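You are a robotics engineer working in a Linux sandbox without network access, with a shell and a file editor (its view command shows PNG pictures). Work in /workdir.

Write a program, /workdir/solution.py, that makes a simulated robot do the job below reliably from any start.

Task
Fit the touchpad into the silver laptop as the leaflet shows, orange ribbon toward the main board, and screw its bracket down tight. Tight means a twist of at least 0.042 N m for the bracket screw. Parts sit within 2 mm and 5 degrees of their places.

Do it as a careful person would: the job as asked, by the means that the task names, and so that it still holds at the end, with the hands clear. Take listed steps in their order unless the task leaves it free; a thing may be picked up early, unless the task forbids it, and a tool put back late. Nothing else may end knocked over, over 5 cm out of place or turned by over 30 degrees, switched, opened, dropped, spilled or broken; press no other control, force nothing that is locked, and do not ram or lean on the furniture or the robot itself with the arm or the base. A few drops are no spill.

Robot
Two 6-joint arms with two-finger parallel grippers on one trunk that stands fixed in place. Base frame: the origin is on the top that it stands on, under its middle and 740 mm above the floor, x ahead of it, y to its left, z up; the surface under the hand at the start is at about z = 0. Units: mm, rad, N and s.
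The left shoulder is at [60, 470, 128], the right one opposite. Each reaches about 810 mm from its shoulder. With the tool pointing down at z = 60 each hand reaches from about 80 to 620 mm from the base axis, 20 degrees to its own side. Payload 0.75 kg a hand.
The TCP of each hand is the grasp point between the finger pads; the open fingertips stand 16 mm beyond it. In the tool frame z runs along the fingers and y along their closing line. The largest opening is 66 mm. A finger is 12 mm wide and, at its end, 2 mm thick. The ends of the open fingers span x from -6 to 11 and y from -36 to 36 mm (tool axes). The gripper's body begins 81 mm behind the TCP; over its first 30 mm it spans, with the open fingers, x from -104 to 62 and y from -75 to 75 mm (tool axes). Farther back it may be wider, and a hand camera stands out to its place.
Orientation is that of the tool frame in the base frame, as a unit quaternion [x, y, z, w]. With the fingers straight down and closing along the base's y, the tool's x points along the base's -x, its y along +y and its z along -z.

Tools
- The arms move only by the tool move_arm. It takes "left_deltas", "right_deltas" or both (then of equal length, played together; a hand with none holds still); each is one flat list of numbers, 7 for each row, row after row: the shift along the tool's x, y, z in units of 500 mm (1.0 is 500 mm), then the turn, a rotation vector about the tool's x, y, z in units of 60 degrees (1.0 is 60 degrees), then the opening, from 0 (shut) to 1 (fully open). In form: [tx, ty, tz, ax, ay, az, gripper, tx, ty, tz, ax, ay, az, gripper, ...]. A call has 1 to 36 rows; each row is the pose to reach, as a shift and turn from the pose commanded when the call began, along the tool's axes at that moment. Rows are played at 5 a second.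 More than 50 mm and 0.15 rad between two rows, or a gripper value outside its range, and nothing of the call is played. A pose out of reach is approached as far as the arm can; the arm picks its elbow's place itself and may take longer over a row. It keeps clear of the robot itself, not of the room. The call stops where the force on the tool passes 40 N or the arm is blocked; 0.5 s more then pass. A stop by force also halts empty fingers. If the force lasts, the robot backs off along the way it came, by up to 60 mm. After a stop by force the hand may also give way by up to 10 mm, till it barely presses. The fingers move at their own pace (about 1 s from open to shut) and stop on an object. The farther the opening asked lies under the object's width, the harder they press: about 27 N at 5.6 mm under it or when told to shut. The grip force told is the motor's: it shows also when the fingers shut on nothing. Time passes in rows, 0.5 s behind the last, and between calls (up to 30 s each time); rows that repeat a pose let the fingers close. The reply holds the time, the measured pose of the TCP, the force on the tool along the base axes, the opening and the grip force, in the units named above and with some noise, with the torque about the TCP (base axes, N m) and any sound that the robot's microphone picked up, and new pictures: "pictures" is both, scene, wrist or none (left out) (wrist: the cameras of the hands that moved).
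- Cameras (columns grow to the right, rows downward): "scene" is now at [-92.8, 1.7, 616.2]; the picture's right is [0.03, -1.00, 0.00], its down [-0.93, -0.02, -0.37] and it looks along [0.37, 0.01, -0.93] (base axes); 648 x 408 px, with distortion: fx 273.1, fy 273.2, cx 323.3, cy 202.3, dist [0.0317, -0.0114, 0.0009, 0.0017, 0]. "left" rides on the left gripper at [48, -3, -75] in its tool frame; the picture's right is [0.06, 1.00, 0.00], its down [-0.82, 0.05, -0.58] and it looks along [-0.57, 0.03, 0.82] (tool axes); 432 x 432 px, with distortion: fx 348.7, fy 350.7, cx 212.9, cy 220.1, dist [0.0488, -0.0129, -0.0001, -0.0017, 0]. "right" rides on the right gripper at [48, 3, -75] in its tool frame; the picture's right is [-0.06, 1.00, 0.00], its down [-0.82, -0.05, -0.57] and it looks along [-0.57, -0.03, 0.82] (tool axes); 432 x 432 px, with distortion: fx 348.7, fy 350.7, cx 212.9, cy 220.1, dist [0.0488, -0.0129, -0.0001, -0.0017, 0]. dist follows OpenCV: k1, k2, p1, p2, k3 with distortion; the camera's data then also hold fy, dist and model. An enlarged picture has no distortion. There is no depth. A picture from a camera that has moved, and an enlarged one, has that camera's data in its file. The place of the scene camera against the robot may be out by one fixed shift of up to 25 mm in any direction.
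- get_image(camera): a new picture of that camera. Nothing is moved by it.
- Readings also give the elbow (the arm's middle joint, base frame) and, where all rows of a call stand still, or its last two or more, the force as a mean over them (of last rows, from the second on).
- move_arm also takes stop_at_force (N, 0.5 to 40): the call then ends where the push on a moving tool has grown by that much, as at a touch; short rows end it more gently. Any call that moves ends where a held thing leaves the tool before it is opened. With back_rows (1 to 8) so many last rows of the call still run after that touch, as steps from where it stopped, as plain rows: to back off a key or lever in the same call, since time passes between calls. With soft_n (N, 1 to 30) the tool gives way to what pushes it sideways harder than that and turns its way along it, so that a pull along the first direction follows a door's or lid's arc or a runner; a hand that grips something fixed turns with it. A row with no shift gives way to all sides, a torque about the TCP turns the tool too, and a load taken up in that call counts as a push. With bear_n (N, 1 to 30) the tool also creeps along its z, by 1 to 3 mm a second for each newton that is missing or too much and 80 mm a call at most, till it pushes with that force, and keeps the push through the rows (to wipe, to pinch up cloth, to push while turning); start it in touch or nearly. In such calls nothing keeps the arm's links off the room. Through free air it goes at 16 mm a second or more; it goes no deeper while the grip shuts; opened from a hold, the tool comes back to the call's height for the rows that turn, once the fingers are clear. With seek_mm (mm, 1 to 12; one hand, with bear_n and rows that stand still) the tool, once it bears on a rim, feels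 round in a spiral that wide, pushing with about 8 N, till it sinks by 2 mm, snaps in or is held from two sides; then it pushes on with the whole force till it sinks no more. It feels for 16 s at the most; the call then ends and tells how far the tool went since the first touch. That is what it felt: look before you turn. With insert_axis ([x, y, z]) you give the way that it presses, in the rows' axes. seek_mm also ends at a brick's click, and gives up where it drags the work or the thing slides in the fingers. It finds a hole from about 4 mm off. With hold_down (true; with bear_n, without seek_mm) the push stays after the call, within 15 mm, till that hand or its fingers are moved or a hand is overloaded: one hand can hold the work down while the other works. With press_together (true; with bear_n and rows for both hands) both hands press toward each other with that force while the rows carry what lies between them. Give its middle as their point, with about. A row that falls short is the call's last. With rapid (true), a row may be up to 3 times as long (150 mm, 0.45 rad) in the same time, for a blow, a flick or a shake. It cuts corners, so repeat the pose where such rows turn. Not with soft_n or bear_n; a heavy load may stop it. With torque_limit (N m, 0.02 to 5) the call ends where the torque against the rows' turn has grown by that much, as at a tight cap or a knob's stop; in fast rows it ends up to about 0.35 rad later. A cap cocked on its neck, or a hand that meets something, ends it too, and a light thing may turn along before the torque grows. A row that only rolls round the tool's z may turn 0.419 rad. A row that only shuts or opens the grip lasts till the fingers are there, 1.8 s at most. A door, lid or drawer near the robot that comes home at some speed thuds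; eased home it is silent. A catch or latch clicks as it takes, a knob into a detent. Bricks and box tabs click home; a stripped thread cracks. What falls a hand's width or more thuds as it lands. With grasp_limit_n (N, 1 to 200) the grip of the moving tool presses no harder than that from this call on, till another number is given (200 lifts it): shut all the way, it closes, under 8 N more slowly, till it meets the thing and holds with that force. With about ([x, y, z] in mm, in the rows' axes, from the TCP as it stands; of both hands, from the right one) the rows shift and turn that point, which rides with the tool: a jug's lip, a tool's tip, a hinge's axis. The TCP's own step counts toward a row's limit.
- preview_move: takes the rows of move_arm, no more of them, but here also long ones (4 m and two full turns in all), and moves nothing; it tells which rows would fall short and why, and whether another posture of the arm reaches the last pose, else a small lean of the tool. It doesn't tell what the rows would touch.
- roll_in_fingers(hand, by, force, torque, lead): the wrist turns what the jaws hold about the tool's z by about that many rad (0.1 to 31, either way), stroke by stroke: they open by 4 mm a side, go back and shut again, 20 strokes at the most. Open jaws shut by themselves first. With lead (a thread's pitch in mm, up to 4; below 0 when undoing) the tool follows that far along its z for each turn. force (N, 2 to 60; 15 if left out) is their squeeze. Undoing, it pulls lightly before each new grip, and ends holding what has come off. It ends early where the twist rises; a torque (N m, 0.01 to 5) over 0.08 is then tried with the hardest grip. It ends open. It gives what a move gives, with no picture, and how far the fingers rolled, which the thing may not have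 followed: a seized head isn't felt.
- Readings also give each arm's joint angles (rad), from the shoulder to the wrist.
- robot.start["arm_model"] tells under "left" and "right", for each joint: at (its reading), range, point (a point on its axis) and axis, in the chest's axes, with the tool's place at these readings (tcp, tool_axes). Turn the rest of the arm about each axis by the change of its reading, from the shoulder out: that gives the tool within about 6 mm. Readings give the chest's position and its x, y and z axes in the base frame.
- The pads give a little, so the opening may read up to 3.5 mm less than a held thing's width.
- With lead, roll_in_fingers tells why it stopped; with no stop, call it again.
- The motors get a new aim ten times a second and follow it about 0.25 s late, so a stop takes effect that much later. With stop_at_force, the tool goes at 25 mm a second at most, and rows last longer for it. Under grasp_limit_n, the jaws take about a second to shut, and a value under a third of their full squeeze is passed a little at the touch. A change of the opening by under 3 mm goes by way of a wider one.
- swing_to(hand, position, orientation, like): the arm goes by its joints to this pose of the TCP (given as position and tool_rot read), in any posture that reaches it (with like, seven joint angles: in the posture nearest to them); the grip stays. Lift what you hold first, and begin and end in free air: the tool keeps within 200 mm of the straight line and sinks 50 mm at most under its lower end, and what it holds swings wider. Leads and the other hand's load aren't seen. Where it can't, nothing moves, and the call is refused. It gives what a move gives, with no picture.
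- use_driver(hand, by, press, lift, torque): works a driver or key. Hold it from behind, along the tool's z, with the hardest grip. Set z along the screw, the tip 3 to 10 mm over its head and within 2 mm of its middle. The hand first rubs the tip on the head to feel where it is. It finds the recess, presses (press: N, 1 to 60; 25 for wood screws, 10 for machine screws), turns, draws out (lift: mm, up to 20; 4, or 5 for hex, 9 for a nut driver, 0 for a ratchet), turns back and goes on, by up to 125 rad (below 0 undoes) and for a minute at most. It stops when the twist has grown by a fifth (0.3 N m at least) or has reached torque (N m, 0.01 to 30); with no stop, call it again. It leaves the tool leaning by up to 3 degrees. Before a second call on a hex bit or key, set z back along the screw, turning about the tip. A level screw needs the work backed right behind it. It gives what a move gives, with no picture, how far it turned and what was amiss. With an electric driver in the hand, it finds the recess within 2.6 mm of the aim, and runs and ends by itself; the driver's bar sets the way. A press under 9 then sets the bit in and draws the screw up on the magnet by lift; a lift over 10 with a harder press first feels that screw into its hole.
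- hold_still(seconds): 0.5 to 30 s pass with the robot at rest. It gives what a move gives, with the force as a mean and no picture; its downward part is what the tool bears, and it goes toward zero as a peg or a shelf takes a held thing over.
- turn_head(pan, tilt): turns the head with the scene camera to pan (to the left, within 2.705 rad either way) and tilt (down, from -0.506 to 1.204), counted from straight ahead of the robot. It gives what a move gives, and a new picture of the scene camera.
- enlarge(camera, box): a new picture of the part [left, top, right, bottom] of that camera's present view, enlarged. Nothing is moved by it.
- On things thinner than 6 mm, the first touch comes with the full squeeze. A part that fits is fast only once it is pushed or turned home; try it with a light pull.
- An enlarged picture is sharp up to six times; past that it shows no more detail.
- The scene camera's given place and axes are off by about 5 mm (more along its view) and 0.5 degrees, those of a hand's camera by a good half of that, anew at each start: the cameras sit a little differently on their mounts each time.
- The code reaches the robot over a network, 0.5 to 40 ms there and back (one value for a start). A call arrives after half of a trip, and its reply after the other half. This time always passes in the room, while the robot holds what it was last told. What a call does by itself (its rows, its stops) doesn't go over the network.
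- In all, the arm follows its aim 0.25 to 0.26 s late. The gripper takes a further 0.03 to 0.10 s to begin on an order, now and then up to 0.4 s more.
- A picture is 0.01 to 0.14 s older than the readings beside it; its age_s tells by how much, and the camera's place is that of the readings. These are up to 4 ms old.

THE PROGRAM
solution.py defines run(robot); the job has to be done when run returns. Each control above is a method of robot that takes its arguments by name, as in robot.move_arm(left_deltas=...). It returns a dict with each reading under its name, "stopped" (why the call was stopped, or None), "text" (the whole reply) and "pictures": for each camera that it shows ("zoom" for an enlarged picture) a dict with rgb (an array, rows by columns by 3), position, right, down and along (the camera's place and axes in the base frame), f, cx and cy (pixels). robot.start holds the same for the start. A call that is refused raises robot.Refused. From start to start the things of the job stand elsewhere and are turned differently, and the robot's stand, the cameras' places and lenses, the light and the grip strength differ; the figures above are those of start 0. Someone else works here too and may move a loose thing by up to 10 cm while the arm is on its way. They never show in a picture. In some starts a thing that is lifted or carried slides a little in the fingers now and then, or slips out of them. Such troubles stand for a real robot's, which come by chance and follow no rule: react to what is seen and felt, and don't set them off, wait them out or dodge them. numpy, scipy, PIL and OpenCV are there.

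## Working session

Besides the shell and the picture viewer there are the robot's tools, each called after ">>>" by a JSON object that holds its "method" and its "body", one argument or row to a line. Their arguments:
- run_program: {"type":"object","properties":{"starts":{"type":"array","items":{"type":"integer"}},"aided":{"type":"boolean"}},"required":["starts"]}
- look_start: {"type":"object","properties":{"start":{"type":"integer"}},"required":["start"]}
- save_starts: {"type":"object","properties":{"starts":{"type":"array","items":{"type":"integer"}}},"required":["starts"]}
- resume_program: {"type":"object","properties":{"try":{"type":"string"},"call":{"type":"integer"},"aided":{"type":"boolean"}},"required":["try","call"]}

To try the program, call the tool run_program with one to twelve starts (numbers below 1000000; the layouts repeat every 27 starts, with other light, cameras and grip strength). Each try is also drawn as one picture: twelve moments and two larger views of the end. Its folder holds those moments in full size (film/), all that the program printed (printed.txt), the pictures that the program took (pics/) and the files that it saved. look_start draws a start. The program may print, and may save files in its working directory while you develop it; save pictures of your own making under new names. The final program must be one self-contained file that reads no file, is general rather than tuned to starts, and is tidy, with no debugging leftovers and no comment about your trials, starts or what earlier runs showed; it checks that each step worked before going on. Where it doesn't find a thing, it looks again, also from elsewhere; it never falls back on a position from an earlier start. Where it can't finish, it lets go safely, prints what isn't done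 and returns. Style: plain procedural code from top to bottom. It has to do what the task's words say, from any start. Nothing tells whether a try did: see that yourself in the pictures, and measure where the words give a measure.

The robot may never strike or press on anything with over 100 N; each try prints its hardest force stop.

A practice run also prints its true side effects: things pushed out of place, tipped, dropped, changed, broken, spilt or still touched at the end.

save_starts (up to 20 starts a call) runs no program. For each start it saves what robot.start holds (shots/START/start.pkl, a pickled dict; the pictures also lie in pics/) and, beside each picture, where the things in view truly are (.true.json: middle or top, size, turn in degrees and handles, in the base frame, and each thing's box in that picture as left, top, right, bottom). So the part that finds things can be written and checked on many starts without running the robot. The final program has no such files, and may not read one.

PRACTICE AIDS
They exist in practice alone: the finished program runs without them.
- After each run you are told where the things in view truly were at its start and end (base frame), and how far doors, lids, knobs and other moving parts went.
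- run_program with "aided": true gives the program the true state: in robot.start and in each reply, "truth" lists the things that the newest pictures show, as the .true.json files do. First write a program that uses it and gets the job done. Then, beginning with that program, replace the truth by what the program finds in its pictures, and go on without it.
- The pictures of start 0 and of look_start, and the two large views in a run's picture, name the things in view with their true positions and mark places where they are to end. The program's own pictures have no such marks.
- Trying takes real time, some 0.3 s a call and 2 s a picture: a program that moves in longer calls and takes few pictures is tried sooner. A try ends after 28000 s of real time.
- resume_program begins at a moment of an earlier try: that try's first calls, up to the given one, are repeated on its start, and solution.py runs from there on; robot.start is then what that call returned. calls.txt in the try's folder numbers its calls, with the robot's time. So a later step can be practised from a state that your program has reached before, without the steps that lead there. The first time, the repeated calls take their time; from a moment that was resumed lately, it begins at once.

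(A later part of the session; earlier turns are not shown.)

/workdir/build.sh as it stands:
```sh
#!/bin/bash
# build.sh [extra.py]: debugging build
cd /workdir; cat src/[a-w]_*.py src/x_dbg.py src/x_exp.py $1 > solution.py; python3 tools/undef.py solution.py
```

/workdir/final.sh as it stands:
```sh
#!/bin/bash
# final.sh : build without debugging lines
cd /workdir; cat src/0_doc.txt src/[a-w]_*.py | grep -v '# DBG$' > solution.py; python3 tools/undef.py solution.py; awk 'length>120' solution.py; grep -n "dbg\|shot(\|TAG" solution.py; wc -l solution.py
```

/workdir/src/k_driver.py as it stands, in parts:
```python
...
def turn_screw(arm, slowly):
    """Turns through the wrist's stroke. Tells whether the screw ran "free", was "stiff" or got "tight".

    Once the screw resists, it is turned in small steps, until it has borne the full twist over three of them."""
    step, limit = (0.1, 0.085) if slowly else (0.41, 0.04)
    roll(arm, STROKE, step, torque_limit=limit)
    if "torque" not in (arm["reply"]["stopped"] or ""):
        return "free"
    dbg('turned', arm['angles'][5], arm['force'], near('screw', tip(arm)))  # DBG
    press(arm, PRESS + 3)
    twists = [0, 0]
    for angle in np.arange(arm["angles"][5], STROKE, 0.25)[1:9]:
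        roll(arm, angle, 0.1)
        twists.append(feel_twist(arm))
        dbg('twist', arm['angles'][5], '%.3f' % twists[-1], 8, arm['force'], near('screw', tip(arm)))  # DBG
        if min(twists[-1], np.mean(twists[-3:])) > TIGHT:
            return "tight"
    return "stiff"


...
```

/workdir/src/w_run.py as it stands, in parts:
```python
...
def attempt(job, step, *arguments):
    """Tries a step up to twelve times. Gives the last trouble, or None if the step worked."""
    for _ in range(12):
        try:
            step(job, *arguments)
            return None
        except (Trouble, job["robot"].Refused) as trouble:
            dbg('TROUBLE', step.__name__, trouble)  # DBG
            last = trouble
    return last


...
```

```bash
cd /workdir; python3 - <<'E'
from tools.ed import *
sub('k_driver.py','''            return "tight"
    return "stiff"''','''            print(f"A screw is tight: the wrist bears a twist of {np.mean(twists[-3:]):.2f} N m.")
            return "tight"
    return "stiff"''')
sub('w_run.py','''            last = trouble
''','''            print(f"Trouble: {trouble}.")
            last = trouble
''')
E
./final.sh; ./build.sh
```

```text
1552 solution.py
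```

>>> {"method": "run_program", "body": {
  "starts": [78,81,82,83,84,85,86,87,88,89,90,91],
  "aided": true
}}

```text
start 78: the program ran to its end; ended at 1154 s after 773 calls; force stops 0; side effects: none; picture: runs/081_start78/film.png
truly, at the start (base frame, mm): green touchpad middle [194.0, 298.0, 14.0], turned -90.0 degrees; touchpad bracket middle [104.0, 303.0, 16.0], turned -95.0 degrees; leaflet middle [457.0, 62.0, 133.0], turned -85.0 degrees; small screwdriver middle [217.0, -280.0, 76.0], turned -77.0 degrees; silver laptop middle [208.0, 30.0, 10.0], turned -90.0 degrees; screwdriver stand middle [216.0, -279.0, 23.0], turned -77.0 degrees; screw rack middle [66.0, -240.0, 7.0], turned -92.0 degrees; parts board middle [149.0, 300.0, 6.0], turned -93.0 degrees; duct tape middle [530.0, -390.0, 24.0], turned -90.0 degrees; mug middle [520.0, 430.0, 48.0], turned 60.0 degrees; blue drive carton middle [250.0, -560.0, 9.0], turned -95.0 degrees
truly, at the end (base frame, mm): green touchpad middle [139.0, 31.0, 11.0], turned -91.0 degrees; touchpad bracket middle [139.0, 31.0, 18.0], turned -90.0 degrees; small screwdriver middle [216.0, -278.0, 76.0], turned -79.0 degrees; screwdriver stand middle [216.0, -279.0, 23.0], turned -77.0 degrees; parts board middle [149.0, 300.0, 6.0], turned -93.0 degrees; leaflet middle [457.0, 62.0, 133.0], turned -85.0 degrees; mug middle [520.0, 430.0, 48.0], turned 60.0 degrees; duct tape middle [530.0, -390.0, 24.0], turned -90.0 degrees; screw rack middle [66.0, -241.0, 7.0], turned -92.0 degrees; blue drive carton middle [250.0, -560.0, 9.0], turned -95.0 degrees; silver laptop middle [208.0, 31.0, 10.0], turned -90.0 degrees; green memory carton middle [110.0, -570.0, 9.0], turned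 -86.0 degrees
truly, parts that move: flat brown box left front ear turns from 90 (shut) to 0 (open) degrees: -0 at the start, -0 to -0 on the way, -0 at the end; flat brown box left side turns from 90 (shut) to 0 (open) degrees: 0 at the start, 0 to 0 on the way, 0 at the end; flat brown box left back ear turns from 90 (shut) to 0 (open) degrees: 0 at the start, 0 to 0 on the way, 0 at the end; flat brown box left lid wing turns from 90 (shut) to 0 (open) degrees: 0 at the start, 0 to 0 on the way, 0 at the end
A screw is tight: the wrist bears a twist of 0.10 N m.
A screw is tight: the wrist bears a twist of 0.11 N m.
A screw is tight: the wrist bears a twist of 0.13 N m.
A screw is tight: the wrist bears a twist of 0.10 N m.
The touchpad and its bracket are in, and the four screws are tight.

start 81: the program ran to its end; ended at 1716 s after 1239 calls; force stops 0; side effects: none; picture: runs/081_start81/film.png
truly, at the start (base frame, mm): green touchpad middle [277.0, 342.0, 14.0], turned -103.0 degrees; touchpad bracket middle [190.0, 367.0, 16.0], turned -108.0 degrees; small screwdriver middle [325.0, -286.0, 76.0], turned -85.0 degrees; leaflet middle [497.0, 49.0, 133.0], turned -97.0 degrees; screwdriver stand middle [324.0, -285.0, 23.0], turned -85.0 degrees; silver laptop middle [208.0, 30.0, 10.0], turned -90.0 degrees; duct tape middle [530.0, -390.0, 24.0], turned -90.0 degrees; parts board middle [234.0, 354.0, 6.0], turned -106.0 degrees; mug middle [520.0, 430.0, 48.0], turned 60.0 degrees; screw rack middle [14.0, -237.0, 7.0], turned -77.0 degrees; blue drive carton middle [250.0, -560.0, 9.0], turned -95.0 degrees
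truly, at the end (base frame, mm): green touchpad middle [139.0, 23.0, 11.0], turned -89.0 degrees; touchpad bracket middle [139.0, 23.0, 18.0], turned -89.0 degrees; small screwdriver middle [326.0, -282.0, 76.0], turned -46.0 degrees; screwdriver stand middle [325.0, -283.0, 23.0], turned -85.0 degrees; parts board middle [234.0, 354.0, 6.0], turned -106.0 degrees; mug middle [520.0, 430.0, 48.0], turned 60.0 degrees; duct tape middle [530.0, -390.0, 24.0], turned -90.0 degrees; leaflet middle [497.0, 49.0, 133.0], turned -97.0 degrees; blue drive carton middle [250.0, -560.0, 9.0], turned -95.0 degrees; screw rack middle [15.0, -238.0, 7.0], turned -77.0 degrees; silver laptop middle [208.0, 25.0, 10.0], turned -89.0 degrees; green memory carton middle [110.0, -570.0, 9.0], turned -86.0 degrees
truly, parts that move: flat brown box left lid wing turns from 90 (shut) to 0 (open) degrees: 0 at the start, 0 to 0 on the way, 0 at the end
Trouble: the screwdriver slid in the fingers.
A screw is tight: the wrist bears a twist of 0.08 N m.
A screw is tight: the wrist bears a twist of 0.10 N m.
Trouble: the bit came out of the screw's head.
A screw is tight: the wrist bears a twist of 0.10 N m.
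A screw is tight: the wrist bears a twist of 0.11 N m.
Trouble: the bit came out of the screw's head.
A screw is tight: the wrist bears a twist of 0.12 N m.
Trouble: the bit came out of the screw's head.
A screw is tight: the wrist bears a twist of 0.12 N m.
The touchpad and its bracket are in, and the four screws are tight.

start 82: the program ran to its end; ended at 1163 s after 817 calls; force stops 0; side effects: none; picture: runs/081_start82/film.png
truly, at the start (base frame, mm): green touchpad middle [228.0, 311.0, 14.0], turned -78.0 degrees; touchpad bracket middle [139.0, 297.0, 16.0], turned -83.0 degrees; small screwdriver middle [297.0, -269.0, 76.0], turned -91.0 degrees; leaflet middle [455.0, -83.0, 133.0], turned -92.0 degrees; silver laptop middle [208.0, 30.0, 10.0], turned -90.0 degrees; screwdriver stand middle [296.0, -268.0, 23.0], turned -91.0 degrees; screw rack middle [165.0, -234.0, 7.0], turned -96.0 degrees; parts board middle [184.0, 304.0, 6.0], turned -81.0 degrees; mug middle [520.0, 430.0, 48.0], turned 60.0 degrees; duct tape middle [530.0, -390.0, 24.0], turned -90.0 degrees
truly, at the end (base frame, mm): green touchpad middle [139.0, 30.0, 11.0], turned -90.0 degrees; touchpad bracket middle [139.0, 30.0, 18.0], turned -90.0 degrees; small screwdriver middle [296.0, -267.0, 76.0], turned -91.0 degrees; screwdriver stand middle [296.0, -268.0, 23.0], turned -91.0 degrees; parts board middle [184.0, 304.0, 6.0], turned -81.0 degrees; screw rack middle [165.0, -233.0, 7.0], turned -96.0 degrees; leaflet middle [455.0, -83.0, 133.0], turned -92.0 degrees; mug middle [520.0, 430.0, 48.0], turned 60.0 degrees; blue drive carton middle [250.0, -560.0, 9.0], turned -95.0 degrees; duct tape middle [530.0, -390.0, 24.0], turned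 -90.0 degrees; silver laptop middle [208.0, 30.0, 10.0], turned -90.0 degrees; green memory carton middle [110.0, -570.0, 9.0], turned -86.0 degrees
truly, parts that move: flat brown box left side turns from 90 (shut) to 0 (open) degrees: 0 at the start, 0 to 0 on the way, 0 at the end; flat brown box left back ear turns from 90 (shut) to 0 (open) degrees: 0 at the start, 0 to 0 on the way, 0 at the end; flat brown box left front ear turns from 90 (shut) to 0 (open) degrees: -0 at the start, -0 to -0 on the way, -0 at the end; flat brown box left lid wing turns from 90 (shut) to 0 (open) degrees: 0 at the start, 0 to 0 on the way, 0 at the end
A screw is tight: the wrist bears a twist of 0.09 N m.
A screw is tight: the wrist bears a twist of 0.10 N m.
A screw is tight: the wrist bears a twist of 0.11 N m.
A screw is tight: the wrist bears a twist of 0.14 N m.
The touchpad and its bracket are in, and the four screws are tight.

start 83: the program ran to its end; ended at 1136 s after 796 calls; force stops 0; side effects: none; picture: runs/081_start83/film.png
truly, at the start (base frame, mm): green touchpad middle [273.0, 309.0, 14.0], turned -106.0 degrees; touchpad bracket middle [188.0, 338.0, 16.0], turned -111.0 degrees; small screwdriver middle [281.0, -270.0, 76.0], turned -116.0 degrees; leaflet middle [471.0, -24.0, 133.0], turned -97.0 degrees; screwdriver stand middle [281.0, -269.0, 23.0], turned -116.0 degrees; silver laptop middle [208.0, 30.0, 10.0], turned -90.0 degrees; duct tape middle [530.0, -390.0, 24.0], turned -90.0 degrees; parts board middle [231.0, 323.0, 6.0], turned -109.0 degrees; screw rack middle [44.0, -226.0, 7.0], turned -99.0 degrees; mug middle [520.0, 430.0, 48.0], turned 60.0 degrees; blue drive carton middle [250.0, -560.0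, 9.0], turned -95.0 degrees
truly, at the end (base frame, mm): green touchpad middle [140.0, 29.0, 11.0], turned -90.0 degrees; touchpad bracket middle [140.0, 29.0, 18.0], turned -89.0 degrees; small screwdriver middle [281.0, -270.0, 76.0], turned -112.0 degrees; screwdriver stand middle [281.0, -269.0, 23.0], turned -116.0 degrees; parts board middle [231.0, 323.0, 6.0], turned -109.0 degrees; mug middle [520.0, 430.0, 48.0], turned 60.0 degrees; screw rack middle [44.0, -226.0, 7.0], turned -99.0 degrees; duct tape middle [530.0, -390.0, 24.0], turned -90.0 degrees; leaflet middle [471.0, -24.0, 133.0], turned -97.0 degrees; blue drive carton middle [250.0, -560.0, 9.0], turned -95.0 degrees; silver laptop middle [209.0, 29.0, 10.0], turned -90.0 degrees; green memory carton middle [110.0, -570.0, 9.0], turned -86.0 degrees
truly, parts that move: flat brown box left side turns from 90 (shut) to 0 (open) degrees: 0 at the start, 0 to 0 on the way, 0 at the end; flat brown box left back ear turns from 90 (shut) to 0 (open) degrees: 0 at the start, 0 to 0 on the way, 0 at the end; flat brown box left lid wing turns from 90 (shut) to 0 (open) degrees: 0 at the start, 0 to 0 on the way, 0 at the end
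A screw is tight: the wrist bears a twist of 0.10 N m.
A screw is tight: the wrist bears a twist of 0.11 N m.
A screw is tight: the wrist bears a twist of 0.10 N m.
A screw is tight: the wrist bears a twist of 0.09 N m.
The touchpad and its bracket are in, and the four screws are tight.

start 84: the program ran to its end; ended at 1198 s after 831 calls; force stops 0; side effects: none; picture: runs/081_start84/film.png
truly, at the start (base frame, mm): green touchpad middle [266.0, 362.0, 14.0], turned -85.0 degrees; touchpad bracket middle [176.0, 359.0, 16.0], turned -90.0 degrees; small screwdriver middle [326.0, -292.0, 76.0], turned -93.0 degrees; screwdriver stand middle [326.0, -292.0, 23.0], turned -93.0 degrees; leaflet middle [496.0, -5.0, 133.0], turned -94.0 degrees; silver laptop middle [208.0, 30.0, 10.0], turned -90.0 degrees; duct tape middle [530.0, -390.0, 24.0], turned -90.0 degrees; parts board middle [221.0, 361.0, 6.0], turned -88.0 degrees; screw rack middle [87.0, -260.0, 7.0], turned -62.0 degrees; blue drive carton middle [250.0, -560.0, 9.0], turned -95.0 degrees; mug middle [520.0, 430.0, 48.0], turned 60.0 degrees
truly, at the end (base frame, mm): green touchpad middle [138.0, 28.0, 11.0], turned -90.0 degrees; touchpad bracket middle [139.0, 28.0, 18.0], turned -90.0 degrees; small screwdriver middle [327.0, -291.0, 76.0], turned -91.0 degrees; screwdriver stand middle [327.0, -291.0, 23.0], turned -93.0 degrees; parts board middle [221.0, 361.0, 6.0], turned -88.0 degrees; screw rack middle [87.0, -259.0, 7.0], turned -62.0 degrees; mug middle [520.0, 430.0, 48.0], turned 60.0 degrees; duct tape middle [530.0, -390.0, 24.0], turned -90.0 degrees; blue drive carton middle [250.0, -560.0, 9.0], turned -95.0 degrees; silver laptop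 middle [208.0, 28.0, 10.0], turned -90.0 degrees; leaflet middle [496.0, -5.0, 133.0], turned -94.0 degrees; green memory carton middle [110.0, -570.0, 9.0], turned -86.0 degrees
truly, parts that move: flat brown box left front ear turns from 90 (shut) to 0 (open) degrees: -0 at the start, -0 to -0 on the way, -0 at the end; flat brown box left side turns from 90 (shut) to 0 (open) degrees: 0 at the start, 0 to 0 on the way, 0 at the end; flat brown box left back ear turns from 90 (shut) to 0 (open) degrees: 0 at the start, 0 to 0 on the way, 0 at the end; flat brown box left lid wing turns from 90 (shut) to 0 (open) degrees: 0 at the start, 0 to 0 on the way, 0 at the end
A screw is tight: the wrist bears a twist of 0.09 N m.
A screw is tight: the wrist bears a twist of 0.11 N m.
A screw is tight: the wrist bears a twist of 0.10 N m.
A screw is tight: the wrist bears a twist of 0.13 N m.
The touchpad and its bracket are in, and the four screws are tight.

start 85: the program ran to its end; ended at 1204 s after 852 calls; force stops 0; side effects: none; picture: runs/081_start85/film.png
truly, at the start (base frame, mm): green touchpad middle [283.0, 311.0, 14.0], turned -96.0 degrees; touchpad bracket middle [194.0, 324.0, 16.0], turned -101.0 degrees; small screwdriver middle [214.0, -189.0, 76.0], turned -78.0 degrees; leaflet middle [457.0, -34.0, 133.0], turned -91.0 degrees; silver laptop middle [208.0, 30.0, 10.0], turned -90.0 degrees; screwdriver stand middle [213.0, -188.0, 23.0], turned -78.0 degrees; parts board middle [238.0, 317.0, 6.0], turned -99.0 degrees; duct tape middle [530.0, -390.0, 24.0], turned -90.0 degrees; screw rack middle [101.0, -243.0, 7.0], turned -65.0 degrees; mug middle [520.0, 430.0, 48.0], turned 60.0 degrees; blue drive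 carton middle [250.0, -560.0, 9.0], turned -95.0 degrees
truly, at the end (base frame, mm): green touchpad middle [139.0, 29.0, 11.0], turned -90.0 degrees; touchpad bracket middle [139.0, 29.0, 18.0], turned -90.0 degrees; small screwdriver middle [215.0, -189.0, 76.0], turned -74.0 degrees; parts board middle [238.0, 317.0, 6.0], turned -99.0 degrees; screwdriver stand middle [213.0, -188.0, 23.0], turned -78.0 degrees; screw rack middle [101.0, -243.0, 7.0], turned -65.0 degrees; mug middle [520.0, 430.0, 48.0], turned 60.0 degrees; blue drive carton middle [250.0, -560.0, 9.0], turned -95.0 degrees; duct tape middle [530.0, -390.0, 24.0], turned -90.0 degrees; leaflet middle [457.0, -34.0, 133.0], turned -91.0 degrees; silver laptop middle [208.0, 29.0, 10.0], turned -90.0 degrees; green memory carton middle [110.0, -570.0, 9.0], turned -86.0 degrees
truly, parts that move: flat brown box left side turns from 90 (shut) to 0 (open) degrees: 0 at the start, 0 to 0 on the way, 0 at the end; flat brown box left front ear turns from 90 (shut) to 0 (open) degrees: -0 at the start, -0 to -0 on the way, -0 at the end; flat brown box left back ear turns from 90 (shut) to 0 (open) degrees: 0 at the start, 0 to 0 on the way, 0 at the end
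A screw is tight: the wrist bears a twist of 0.10 N m.
A screw is tight: the wrist bears a twist of 0.12 N m.
A screw is tight: the wrist bears a twist of 0.14 N m.
A screw is tight: the wrist bears a twist of 0.11 N m.
The touchpad and its bracket are in, and the four screws are tight.

start 86: the program ran to its end; ended at 1261 s after 895 calls; force stops 0; side effects: none; picture: runs/081_start86/film.png
truly, at the start (base frame, mm): green touchpad middle [308.0, 350.0, 14.0], turned -82.0 degrees; touchpad bracket middle [219.0, 341.0, 16.0], turned -87.0 degrees; leaflet middle [458.0, 21.0, 133.0], turned -94.0 degrees; small screwdriver middle [234.0, -257.0, 76.0], turned -95.0 degrees; silver laptop middle [208.0, 30.0, 10.0], turned -90.0 degrees; screwdriver stand middle [233.0, -257.0, 23.0], turned -95.0 degrees; duct tape middle [530.0, -390.0, 24.0], turned -90.0 degrees; parts board middle [263.0, 345.0, 6.0], turned -85.0 degrees; blue drive carton middle [250.0, -560.0, 9.0], turned -95.0 degrees; screw rack middle [56.0, -257.0, 7.0], turned -85.0 degrees; mug middle [520.0, 430.0, 48.0], turned 60.0 degrees
truly, at the end (base frame, mm): green touchpad middle [138.0, 29.0, 11.0], turned -90.0 degrees; touchpad bracket middle [138.0, 29.0, 18.0], turned -90.0 degrees; small screwdriver middle [233.0, -259.0, 76.0], turned -96.0 degrees; screwdriver stand middle [231.0, -259.0, 23.0], turned -95.0 degrees; parts board middle [263.0, 345.0, 6.0], turned -85.0 degrees; mug middle [520.0, 430.0, 48.0], turned 60.0 degrees; duct tape middle [530.0, -390.0, 24.0], turned -90.0 degrees; screw rack middle [56.0, -257.0, 7.0], turned -85.0 degrees; leaflet middle [458.0, 21.0, 133.0], turned -94.0 degrees; blue drive carton middle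 [250.0, -560.0, 9.0], turned -95.0 degrees; silver laptop middle [208.0, 29.0, 10.0], turned -90.0 degrees; green memory carton middle [110.0, -570.0, 9.0], turned -86.0 degrees
A screw is tight: the wrist bears a twist of 0.08 N m.
A screw is tight: the wrist bears a twist of 0.12 N m.
A screw is tight: the wrist bears a twist of 0.11 N m.
A screw is tight: the wrist bears a twist of 0.12 N m.
The touchpad and its bracket are in, and the four screws are tight.

start 87: the program ran to its end; ended at 1143 s after 888 calls; force stops 0; side effects: none; picture: runs/081_start87/film.png
truly, at the start (base frame, mm): green touchpad middle [129.0, 315.0, 14.0], turned -88.0 degrees; touchpad bracket middle [39.0, 317.0, 16.0], turned -93.0 degrees; small screwdriver middle [231.0, -271.0, 76.0], turned -111.0 degrees; leaflet middle [479.0, -70.0, 133.0], turned -91.0 degrees; silver laptop middle [208.0, 30.0, 10.0], turned -90.0 degrees; screwdriver stand middle [231.0, -270.0, 23.0], turned -111.0 degrees; duct tape middle [530.0, -390.0, 24.0], turned -90.0 degrees; parts board middle [84.0, 316.0, 6.0], turned -91.0 degrees; screw rack middle [39.0, -210.0, 7.0], turned -94.0 degrees; mug middle [520.0, 430.0, 48.0], turned 60.0 degrees; blue drive carton middle [250.0, -560.0, 9.0], turned -95.0 degrees
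truly, at the end (base frame, mm): green touchpad middle [140.0, 28.0, 11.0], turned -90.0 degrees; touchpad bracket middle [139.0, 29.0, 18.0], turned -90.0 degrees; small screwdriver middle [230.0, -269.0, 76.0], turned -115.0 degrees; screwdriver stand middle [231.0, -270.0, 23.0], turned -111.0 degrees; parts board middle [84.0, 316.0, 6.0], turned -91.0 degrees; mug middle [520.0, 430.0, 48.0], turned 60.0 degrees; leaflet middle [479.0, -70.0, 133.0], turned -91.0 degrees; screw rack middle [39.0, -210.0, 7.0], turned -94.0 degrees; duct tape middle [530.0, -390.0, 24.0], turned -90.0 degrees; blue drive carton middle [250.0, -560.0, 9.0], turned -95.0 degrees; silver laptop middle [209.0, 29.0, 10.0], turned -90.0 degrees; green memory carton middle [110.0, -570.0, 9.0], turned -86.0 degrees
truly, parts that move: flat brown box left lid wing turns from 90 (shut) to 0 (open) degrees: 0 at the start, 0 to 0 on the way, 0 at the end
A screw is tight: the wrist bears a twist of 0.12 N m.
Trouble: the screwdriver slid in the fingers.
Trouble: the screwdriver slid in the fingers.
A screw is tight: the wrist bears a twist of 0.09 N m.
Trouble: the screwdriver slid in the fingers.
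Trouble: the screwdriver slid in the fingers.
Trouble: the screwdriver slid in the fingers.
Trouble: the screwdriver slid in the fingers.
Trouble: the screwdriver slid in the fingers.
Trouble: the screwdriver slid in the fingers.
Trouble: the screwdriver slid in the fingers.
Trouble: the screwdriver slid in the fingers.
Trouble: the screwdriver slid in the fingers.
Trouble: the screwdriver slid in the fingers.
Trouble: the screwdriver slid in the fingers.
Trouble: the screwdriver slid in the fingers.
Stopped, because the screwdriver slid in the fingers. Not done: tighten screw 3, tighten screw 4, put the screwdriver back, take the hands clear.

start 88: the program ran to its end; ended at 1151 s after 802 calls; force stops 0; side effects: none; picture: runs/081_start88/film.png
truly, at the start (base frame, mm): green touchpad middle [253.0, 315.0, 14.0], turned -90.0 degrees; touchpad bracket middle [163.0, 320.0, 16.0], turned -95.0 degrees; leaflet middle [473.0, 48.0, 133.0], turned -89.0 degrees; small screwdriver middle [188.0, -292.0, 76.0], turned -87.0 degrees; silver laptop middle [208.0, 30.0, 10.0], turned -90.0 degrees; screwdriver stand middle [188.0, -291.0, 23.0], turned -87.0 degrees; duct tape middle [530.0, -390.0, 24.0], turned -90.0 degrees; parts board middle [208.0, 317.0, 6.0], turned -93.0 degrees; screw rack middle [14.0, -232.0, 7.0], turned -89.0 degrees; blue drive carton middle [250.0, -560.0, 9.0], turned -95.0 degrees; mug middle [520.0, 430.0, 48.0], turned 60.0 degrees
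truly, at the end (base frame, mm): green touchpad middle [139.0, 30.0, 11.0], turned -90.0 degrees; touchpad bracket middle [140.0, 30.0, 18.0], turned -90.0 degrees; small screwdriver middle [187.0, -292.0, 76.0], turned -90.0 degrees; screwdriver stand middle [188.0, -291.0, 23.0], turned -87.0 degrees; parts board middle [208.0, 317.0, 6.0], turned -93.0 degrees; mug middle [520.0, 430.0, 48.0], turned 60.0 degrees; duct tape middle [530.0, -390.0, 24.0], turned -90.0 degrees; leaflet middle [473.0, 48.0, 133.0], turned -89.0 degrees; blue drive carton middle [250.0, -560.0, 9.0], turned -95.0 degrees; silver laptop middle [208.0, 30.0, 10.0], turned -90.0 degrees; screw rack middle [15.0, -231.0, 7.0], turned -89.0 degrees; green memory carton middle [110.0, -570.0, 9.0], turned -86.0 degrees
truly, parts that move: flat brown box left front ear turns from 90 (shut) to 0 (open) degrees: -0 at the start, -0 to -0 on the way, -0 at the end; flat brown box left side turns from 90 (shut) to 0 (open) degrees: 0 at the start, 0 to 0 on the way, 0 at the end; flat brown box left back ear turns from 90 (shut) to 0 (open) degrees: 0 at the start, 0 to 0 on the way, 0 at the end; flat brown box left lid wing turns from 90 (shut) to 0 (open) degrees: 0 at the start, 0 to 0 on the way, 0 at the end
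A screw is tight: the wrist bears a twist of 0.09 N m.
A screw is tight: the wrist bears a twist of 0.10 N m.
A screw is tight: the wrist bears a twist of 0.08 N m.
A screw is tight: the wrist bears a twist of 0.09 N m.
The touchpad and its bracket are in, and the four screws are tight.

start 89: the program ran to its end; ended at 1211 s after 867 calls; force stops 0; side effects: none; picture: runs/081_start89/film.png
truly, at the start (base frame, mm): green touchpad middle [266.0, 309.0, 14.0], turned -95.0 degrees; touchpad bracket middle [177.0, 321.0, 16.0], turned -100.0 degrees; small screwdriver middle [308.0, -276.0, 76.0], turned -83.0 degrees; leaflet middle [491.0, -6.0, 133.0], turned -96.0 degrees; silver laptop middle [208.0, 30.0, 10.0], turned -90.0 degrees; screwdriver stand middle [307.0, -276.0, 23.0], turned -83.0 degrees; screw rack middle [146.0, -264.0, 7.0], turned -51.0 degrees; parts board middle [222.0, 315.0, 6.0], turned -98.0 degrees; duct tape middle [530.0, -390.0, 24.0], turned -90.0 degrees; mug middle [520.0, 430.0, 48.0], turned 60.0 degrees
truly, at the end (base frame, mm): green touchpad middle [139.0, 28.0, 11.0], turned -90.0 degrees; touchpad bracket middle [138.0, 28.0, 18.0], turned -90.0 degrees; small screwdriver middle [307.0, -277.0, 76.0], turned -83.0 degrees; screwdriver stand middle [307.0, -276.0, 23.0], turned -83.0 degrees; parts board middle [222.0, 315.0, 6.0], turned -98.0 degrees; screw rack middle [147.0, -263.0, 7.0], turned -52.0 degrees; mug middle [520.0, 430.0, 48.0], turned 60.0 degrees; duct tape middle [530.0, -390.0, 24.0], turned -90.0 degrees; blue drive carton middle [250.0, -560.0, 9.0], turned -95.0 degrees; silver laptop middle [208.0, 28.0, 10.0], turned -90.0 degrees; leaflet middle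 [491.0, -6.0, 133.0], turned -96.0 degrees; green memory carton middle [110.0, -570.0, 9.0], turned -86.0 degrees
truly, parts that move: flat brown box left lid wing turns from 90 (shut) to 0 (open) degrees: 0 at the start, 0 to 0 on the way, 0 at the end
A screw is tight: the wrist bears a twist of 0.10 N m.
A screw is tight: the wrist bears a twist of 0.10 N m.
A screw is tight: the wrist bears a twist of 0.09 N m.
A screw is tight: the wrist bears a twist of 0.11 N m.
The touchpad and its bracket are in, and the four screws are tight.

start 90: the program ran to its end; ended at 1162 s after 780 calls; force stops 0; side effects: none; picture: runs/081_start90/film.png
truly, at the start (base frame, mm): green touchpad middle [321.0, 299.0, 14.0], turned -97.0 degrees; touchpad bracket middle [232.0, 314.0, 16.0], turned -102.0 degrees; small screwdriver middle [329.0, -265.0, 76.0], turned -128.0 degrees; screwdriver stand middle [329.0, -264.0, 23.0], turned -128.0 degrees; leaflet middle [522.0, 4.0, 133.0], turned -89.0 degrees; silver laptop middle [208.0, 30.0, 10.0], turned -90.0 degrees; parts board middle [276.0, 306.0, 6.0], turned -100.0 degrees; duct tape middle [530.0, -390.0, 24.0], turned -90.0 degrees; screw rack middle [135.0, -255.0, 7.0], turned -71.0 degrees; blue drive carton middle [250.0, -560.0, 9.0], turned -95.0 degrees; mug middle [520.0, 430.0, 48.0], turned 60.0 degrees
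truly, at the end (base frame, mm): green touchpad middle [140.0, 30.0, 11.0], turned -90.0 degrees; touchpad bracket middle [139.0, 31.0, 18.0], turned -90.0 degrees; small screwdriver middle [330.0, -263.0, 76.0], turned -130.0 degrees; parts board middle [276.0, 306.0, 6.0], turned -100.0 degrees; screwdriver stand middle [329.0, -264.0, 23.0], turned -128.0 degrees; screw rack middle [136.0, -255.0, 7.0], turned -71.0 degrees; mug middle [520.0, 430.0, 48.0], turned 60.0 degrees; blue drive carton middle [250.0, -560.0, 9.0], turned -95.0 degrees; duct tape middle [530.0, -390.0, 24.0], turned -90.0 degrees; silver laptop middle [209.0, 31.0, 10.0], turned -90.0 degrees; green memory carton middle [110.0, -570.0, 9.0], turned -86.0 degrees; leaflet middle [522.0, 4.0, 133.0], turned -89.0 degrees
truly, parts that move: flat brown box left side turns from 90 (shut) to 0 (open) degrees: 0 at the start, 0 to 0 on the way, 0 at the end; flat brown box left back ear turns from 90 (shut) to 0 (open) degrees: 0 at the start, 0 to 0 on the way, 0 at the end; flat brown box left front ear turns from 90 (shut) to 0 (open) degrees: -0 at the start, -0 to -0 on the way, -0 at the end; flat brown box left lid wing turns from 90 (shut) to 0 (open) degrees: 0 at the start, 0 to 0 on the way, 0 at the end
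A screw is tight: the wrist bears a twist of 0.08 N m.
A screw is tight: the wrist bears a twist of 0.10 N m.
A screw is tight: the wrist bears a twist of 0.09 N m.
A screw is tight: the wrist bears a twist of 0.08 N m.
The touchpad and its bracket are in, and the four screws are tight.

start 91: the program ran to its end; ended at 1205 s after 844 calls; force stops 0; side effects: none; picture: runs/081_start91/film.png
truly, at the start (base frame, mm): green touchpad middle [184.0, 296.0, 14.0], turned -89.0 degrees; touchpad bracket middle [94.0, 298.0, 16.0], turned -94.0 degrees; leaflet middle [446.0, 51.0, 133.0], turned -91.0 degrees; small screwdriver middle [206.0, -233.0, 76.0], turned -70.0 degrees; mug middle [520.0, 430.0, 48.0], turned 60.0 degrees; silver laptop middle [208.0, 30.0, 10.0], turned -90.0 degrees; screwdriver stand middle [205.0, -233.0, 23.0], turned -70.0 degrees; parts board middle [139.0, 297.0, 6.0], turned -92.0 degrees; screw rack middle [40.0, -134.0, 7.0], turned -97.0 degrees; duct tape middle [530.0, -390.0, 24.0], turned -90.0 degrees
truly, at the end (base frame, mm): green touchpad middle [140.0, 31.0, 11.0], turned -90.0 degrees; touchpad bracket middle [139.0, 31.0, 18.0], turned -90.0 degrees; small screwdriver middle [206.0, -232.0, 76.0], turned -73.0 degrees; screwdriver stand middle [205.0, -233.0, 23.0], turned -70.0 degrees; parts board middle [139.0, 297.0, 6.0], turned -92.0 degrees; mug middle [520.0, 430.0, 48.0], turned 60.0 degrees; leaflet middle [446.0, 51.0, 133.0], turned -91.0 degrees; duct tape middle [530.0, -390.0, 24.0], turned -90.0 degrees; blue drive carton middle [250.0, -560.0, 9.0], turned -95.0 degrees; silver laptop middle [209.0, 31.0, 10.0], turned -90.0 degrees; screw rack middle [40.0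, -133.0, 7.0], turned -97.0 degrees; green memory carton middle [110.0, -570.0, 9.0], turned -86.0 degrees
A screw is tight: the wrist bears a twist of 0.09 N m.
A screw is tight: the wrist bears a twist of 0.11 N m.
A screw is tight: the wrist bears a twist of 0.12 N m.
A screw is tight: the wrist bears a twist of 0.08 N m.
The touchpad and its bracket are in, and the four screws are tight.
```

```bash
cd /workdir; cat src/k_driver.py; cat s.sh; cat d.sh; cat v.sh
```

```text
# ---------------------------------------------------------------- the screwdriver

TIGHT = 0.08  # N m at the wrist: the 0.042 asked for, and room for the joint's friction and side forces on the bit.
PRESS = 9.0
BIT = at(z=-DRIVER_LENGTH)
PALM = 92.5


def driver_grasps(arm, stand):
    """From above, with the fingers closing toward the shoulder: the way that the hand gives when its palm lands."""
    yaws = bearing(arm, stand["pose"]) - yaw_of(stand["pose"]) + np.array([1.6, -1.6, 2.4, 0])
    return [over(at(), 0, 0, DRIVER_LENGTH - PALM, yaw) for yaw in yaws]


def sight_driver(job, radius):
    driver = job["driver"]
    view = look(job["right"], apply(driver["pose"], box(14, 14, -90, 4)))
    need(locate(driver, view, radius), "the screwdriver was not seen in its stand")


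def take_driver(job):
    """Takes it with its cap against the palm, so that it neither slides nor swings when it is pressed."""
    arm, driver, stand = job["right"], job["driver"], job["stand"]
    arm["opening"] = 44
    grasp = reach_for(job, arm, stand, driver_grasps, PALM + 25)
    yaw = yaw_of(stand["pose"] @ grasp) + np.pi
    driver.update(pose=at(*stand["pose"][:3, 3], yaw) @ inv(BIT), outline=driver_outline, cell=0.6)
    for radius, height in ((8, 42), (3, 8)):
        sight_driver(job, radius)
        goal = over(at(*driver["pose"][:3, 3], yaw), z=-PALM)
        move(arm, at(z=height) @ goal, 60)
    settle(arm, at(z=5) @ goal, (0.45, 0.45, 1.5), 0.008, (0, 0, -PALM), 12)
    for push in (0, 2, 4, 6):
        move(arm, at(z=-push) @ goal, 15, learn=False)
        dbg('palm', push, gap(goal, tip(arm)) * DEG, arm['force'])  # DBG
        if gap(goal, tip(arm))[2] + push > 1.5:
            break
    grab(arm, driver)
    driver.update(held=over(at(z=-PALM)), outline=collar_outline, cell=1.0)
    move(arm, at(z=TUBE_TOP + 25) @ goal, 40, learn=False)


def look_past_bit(arm):
    """A view of the screwdriver's collar and bit, and of what lies under them."""
    return look(arm, apply(tip(arm) @ arm["holds"]["held"] @ BIT, box(12, 12, -16, 64)), fingers=True)


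def follow_collar(arm, view):
    """Swings the screwdriver about its cap to where its collar is seen. Tells whether it has stayed nearly still."""
    before = end_in_hand(arm)
    seen = locate_in_hand(arm, view, slack=[0.01, 0.01, 0.01, 0.1, 0.1, 0.001])
    dbg('bit', (arm["holds"]['held'] @ BIT)[:3, 3], arm["holds"]['held'][:3, 3], seen)  # DBG
    return seen and apart(before, end_in_hand(arm)) < 0.7


def follow_bit(arm, view, radius, share):
    """Swings the screwdriver about its collar to where its bit is seen. Tells whether it was seen."""
    driver, fits = arm["holds"], []
    for yaw in np.arange(6) * np.pi / 12:
        bit = make_thing("bit", bit_outline, 0, 0, 0, 0.12, [3, 3, 0.01, 0.02, 0.02, 0.15], share)
        bit["pose"] = driver["pose"] @ BIT @ at(yaw=yaw)
        if locate(bit, view, radius):
            fits.append(bit)
    if fits:
        x, y, _ = apply(inv(driver["pose"] @ BIT), max(fits, key=lambda bit: bit["share"])["pose"][:3, 3])
        collar = BIT @ at(z=54)
        driver["held"] = driver["held"] @ collar @ pose(turn=(y / 54, -x / 54, 0)) @ inv(collar)
    return bool(fits)


def find_bit(job):
    """Measures where the bit is in the hand. It is shiny, and shows well only against the laptop's plain floor."""
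    arm, driver = job["right"], job["driver"]
    held = driver["held"]
    for distance, turn in ((85, 2.0), (95, 0.7), (85, -0.7), (110, -2.0), (110, STROKE)):
        goal = over_post(job, (distance, 0), 30) @ at(yaw=turn - STROKE) @ inv(end_in_hand(arm))
        travel(job, arm, goal, goal[2, 3])
        view = look_past_bit(arm)
        for radius, share in ((16, 0.6), (3, 0.88)):
            follow_collar(arm, view)
            found = follow_bit(arm, view, radius, share)
        if found:
            dbg('FOUND BIT', 1.0, (driver['held'] @ BIT)[:3, 3], driver['held'][:3, 3])  # DBG
            return
        driver["held"] = held
    raise Trouble("the screwdriver's bit was not seen")


def hover(arm, place):
    """The hand's pose with the bit over a place, just far enough aside for the camera to see past it."""
    return place @ at(3, 0, 13) @ inv(end_in_hand(arm))


def sight_under_bit(arm, thing, radius):
    """Brings the bit over a thing and locates that. Gives the view, or None."""
    for aside in ((0, 0), (4, 0), (2, 6), (2, -6)):
        move(arm, hover(arm, thing["pose"] @ at(*aside)), learn=False)
        view = look_past_bit(arm)
        need(follow_collar(arm, view), "the screwdriver slid in the fingers")
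        hide(view, apply(arm["holds"]["pose"] @ BIT, round_body(BLADE + SHAFT)))
        if locate(thing, view, radius):
            return view
    return None


def stow_driver(job):
    arm, driver, stand, socket = job["right"], job["driver"], job["stand"], job["socket"]
    top = at(z=TUBE_TOP, yaw=bearing(arm, stand["pose"]) + 1.6)
    for height, radius in ((45, 110), (0, 8)):
        goal = at(z=height) @ hover(arm, at(*stand["pose"][:3, 3]) @ top)
        travel(job, arm, goal, goal[2, 3])
        expect(job, stand, locate(stand, look(arm), radius))
    socket["pose"] = at(*stand["pose"][:3, 3]) @ top
    view = sight_under_bit(arm, socket, 4)
    expect(job, stand, view)
    end = end_in_hand(arm)
    mouth = along_sight(socket["pose"], view, feel(arm, beside(job, socket["pose"], 7), end))
    need(sink(arm, mouth, end, 2, 2.5, spiral(1.5)), "the screwdriver did not go into its stand")
    goal = at(z=-TUBE_TOP) @ mouth @ inv(driver["held"] @ BIT)
    for height in (34, 28, 1):
        move(arm, at(z=height) @ goal, 20, learn=False)
        dbg('lower', height, gap(goal, tip(arm)) * DEG, arm['force'])  # DBG
        need(gap(goal, tip(arm))[2] < height + 5, "the screwdriver did not go into its stand")
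    release(arm, 44)
    driver.update(outline=driver_outline, cell=0.6)
    move(arm, at(z=PALM + 25) @ goal, 60)
    sight_driver(job, 6)


def ready_driver(job):
    """Has the screwdriver in hand and its bit measured. If it has slid far, it is put back and taken anew."""
    arm = job["right"]
    for last in (False, False, True):
        if not arm["holds"]:
            take_driver(job)
        find_bit(job)
        if last or (apart(end_in_hand(arm), at()) < 3 and abs(job["driver"]["held"][0, 3]) < 1.3):
            return
        dbg('RESEAT')  # DBG
        stow_driver(job)


def feel_twist(arm):
    """The twist (N m) that the resting wrist bears. Single readings are noisy, so it is their mean."""
    return np.mean([arm["robot"].hold_still(seconds=0.5)[arm["hand"] + "_moment"][2] for _ in range(8)])


def turn_screw(arm, slowly):
    """Turns through the wrist's stroke. Tells whether the screw ran "free", was "stiff" or got "tight".

    Once the screw resists, it is turned in small steps, until it has borne the full twist over three of them."""
    step, limit = (0.1, 0.085) if slowly else (0.41, 0.04)
    roll(arm, STROKE, step, torque_limit=limit)
    if "torque" not in (arm["reply"]["stopped"] or ""):
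        return "free"
    dbg('turned', arm['angles'][5], arm['force'], near('screw', tip(arm)))  # DBG
    press(arm, PRESS + 3)
    twists = [0, 0]
    for angle in np.arange(arm["angles"][5], STROKE, 0.25)[1:9]:
        roll(arm, angle, 0.1)
        twists.append(feel_twist(arm))
        dbg('twist', arm['angles'][5], '%.3f' % twists[-1], 8, arm['force'], near('screw', tip(arm)))  # DBG
        if min(twists[-1], np.mean(twists[-3:])) > TIGHT:
            print(f"A screw is tight: the wrist bears a twist of {np.mean(twists[-3:]):.2f} N m.")
            return "tight"
    return "stiff"


def in_head(arm, head, floor):
    end = tip(arm) @ end_in_hand(arm)
    dbg('pressed', gap(head, end)[:3], arm['force'], tilt_of(tip(arm)) * 57.3)  # DBG
    return apart(head, end) < 1.6 and end[2, 3] > max(floor, head[2, 3] - 3.8)


def drive_screw(job, post):
    """Runs a screw down stroke by stroke, its last turn slowly, until it is tight."""
    arm, head, bracket, heights = job["right"], job["head"], job["bracket"], job["heights"]
    ready_driver(job)
    head["pose"], floor = over_post(job, post, heights[post]), None
    travel(job, arm, hover(arm, head["pose"]), 0)
    for _ in range(12):
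        view = sight_under_bit(arm, head, 7)
        expect(job, bracket, view)
        bracket["pose"][:2, 3] += gap(over_post(job, post, 0), head["pose"])[:2]
        end = end_in_hand(arm)
        if floor is None:
            floor = feel(arm, beside(job, level(head["pose"], bracket["z"]), 9), end)
            top = feel(arm, beside(job, along_sight(head["pose"], view, floor + heights[post]), 2.4), end)
            need(SEATED - 1.3 < top - floor < STARTED + 1, "the bit did not feel the screw's head")
            heights[post] = max(SEATED - 0.3, top - floor)
        head["pose"] = along_sight(head["pose"], view, floor + heights[post])
        need(sink(arm, head["pose"], end, 0.4, 1.5, spiral(0.7)), "the bit did not go into the screw's head")
        press(arm, PRESS)
        need(in_head(arm, head["pose"], floor), "the bit did not go into the screw's head")
        state = turn_screw(arm, heights[post] < SEATED + 0.6)
        dbg('STROKE', heights[post], gap(head['pose'], tip(arm) @ end)[:2], (tip(arm) @ end)[2, 3] - floor, arm['force'], tilt_of(tip(arm)) * 57.3, arm['angles'][5], state, arm['reply']['right_moment'][2], arm['width'], near('screw', head['pose']))  # DBG
        need(in_head(arm, head["pose"], floor), "the bit came out of the screw's head")
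        lift(arm, 18, learn=False)
        if state == "tight":
            return
        if state == "stiff":
            floor = None
        roll(arm, -STROKE)
        heights[post] = max(SEATED, heights[post] - PITCH * STROKE / np.pi)
    raise Trouble("a screw does not get tight")


def put_driver_back(job):
    if not job["right"]["holds"]:
        return sight_driver(job, 12)
    find_bit(job)
    stow_driver(job)


#!/bin/bash
# s.sh RUNGLOB : strokes in brief
cd /workdir; python3 - "$@" <<'E'
import glob,re,sys
for d in sorted(sum((glob.glob('runs/'+a) for a in sys.argv[1:]),[]),key=lambda s:int(re.findall(r'start(\d+)',s)[0])):
    L=open(d+'/dbg.txt').read().split('\n'); o=''; on=False; taps=0; last=None; pr=None
    for l in L:
        v=[float(x) for x in re.findall(r'-?\d+\.\d*',l)]
        if 'FOUND BIT' in l: on=True; o+='\n  %s F(%.1f,%.1f c%.1f)'%(l.split()[0][1:],v[1],v[2],v[4]); last=v[1]; taps=0
        elif not on: continue
        elif ' tap ' in l: taps+=1
        elif '] bit ' in l:
            if abs(v[0]-last)>.4: o+=' <%s x%.1f>'%(l.split()[0][1:],v[0])
            last=v[0]
        elif 'pressed' in l: pr=v
        elif 'STROKE' in l:
            w=l.split(']')[3].split(); a=float(w[1])
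            o+=' %d%s'%(taps,{'tight':'T','stiff':'S'}.get(w[2],'+')); taps=0; pr=None
            if (v[1]**2+v[2]**2)**.5>1.3 and a>-2.6: o+='!%.1f'%(v[1]**2+v[2]**2)**.5
        elif 'TROUBLE' in l: o+=' TROUBLE:'+l.split('TROUBLE')[1][12:50]
        elif 'RESEAT' in l: o+=' RESEAT'
    print(d[5:],o)
E
#!/bin/bash
# d.sh RUN FROMCALL WIDTH [TOCALL]
awk -v n=${2:-0} -v m=${4:-99999} '{x=substr($1,2)+0} x>=n && x<=m' /workdir/runs/$1/dbg.txt | grep -v '   after\| tile ' | sed "s/\.0\b//g; s/  */ /g; s/\[ /[/g; s/ \]/]/g; s/\b0\././g" | cut -c1-${3:-200}
#!/bin/bash
# v.sh RUN SLICE COLS
cd /workdir; python3 - <<F
from tools.vz import *
S=shots('$1'); S=${2:-S}; show(S,${3:-4},${4:-1},gamma=.7)
F
```

```bash
cd /workdir; ./s.sh 081_start87 | cut -c1-260 | tail -60; cat runs/081_start87/printed.txt | tail -30
```

```text
081_start87 
  408 F(1.8,0.8 c0.5) 8+ <430 x2.5> 1+ 1+ 1+ 3+ 2+ 1+ 1T
  533 F(3.0,0.5 c0.5) RESEAT <585 x-0.0> <585 x-0.6>
  585 F(-0.7,0.1 c1.0) 12+ TROUBLE: the screwdriver slid in the fingers
  613 F(-0.6,0.2 c0.8) TROUBLE: the screwdriver slid in the fingers
  621 F(-0.6,0.2 c0.9) 9+ 1+ 1+ 1+ 1+!1.4 2T
  701 F(-0.1,0.2 c0.8) TROUBLE: the screwdriver slid in the fingers
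  711 F(-0.2,0.2 c0.8) 7+ TROUBLE: the screwdriver slid in the fingers
  736 F(-0.2,0.3 c0.7) TROUBLE: the screwdriver slid in the fingers
  748 F(-0.3,0.4 c0.9) TROUBLE: the screwdriver slid in the fingers
  758 F(-0.4,0.5 c0.8) TROUBLE: the screwdriver slid in the fingers <770 x1.9>
  770 F(2.1,0.5 c0.6) TROUBLE: the screwdriver slid in the fingers
  781 F(2.0,0.6 c0.7) 10+ TROUBLE: the screwdriver slid in the fingers
  808 F(2.1,0.7 c0.7) TROUBLE: the screwdriver slid in the fingers
  820 F(2.5,0.8 c0.6) TROUBLE: the screwdriver slid in the fingers
  830 F(2.3,0.8 c0.5) TROUBLE: the screwdriver slid in the fingers
  840 F(2.1,0.9 c0.7) TROUBLE: the screwdriver slid in the fingers
  850 F(2.0,1.1 c0.7) TROUBLE: the screwdriver slid in the fingers
  861 F(1.8,1.2 c0.7)
A screw is tight: the wrist bears a twist of 0.12 N m.
Trouble: the screwdriver slid in the fingers.
Trouble: the screwdriver slid in the fingers.
A screw is tight: the wrist bears a twist of 0.09 N m.
Trouble: the screwdriver slid in the fingers.
Trouble: the screwdriver slid in the fingers.
Trouble: the screwdriver slid in the fingers.
Trouble: the screwdriver slid in the fingers.
Trouble: the screwdriver slid in the fingers.
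Trouble: the screwdriver slid in the fingers.
Trouble: the screwdriver slid in the fingers.
Trouble: the screwdriver slid in the fingers.
Trouble: the screwdriver slid in the fingers.
Trouble: the screwdriver slid in the fingers.
Trouble: the screwdriver slid in the fingers.
Trouble: the screwdriver slid in the fingers.
Stopped, because the screwdriver slid in the fingers. Not done: tighten screw 3, tighten screw 4, put the screwdriver back, take the hands clear.
```

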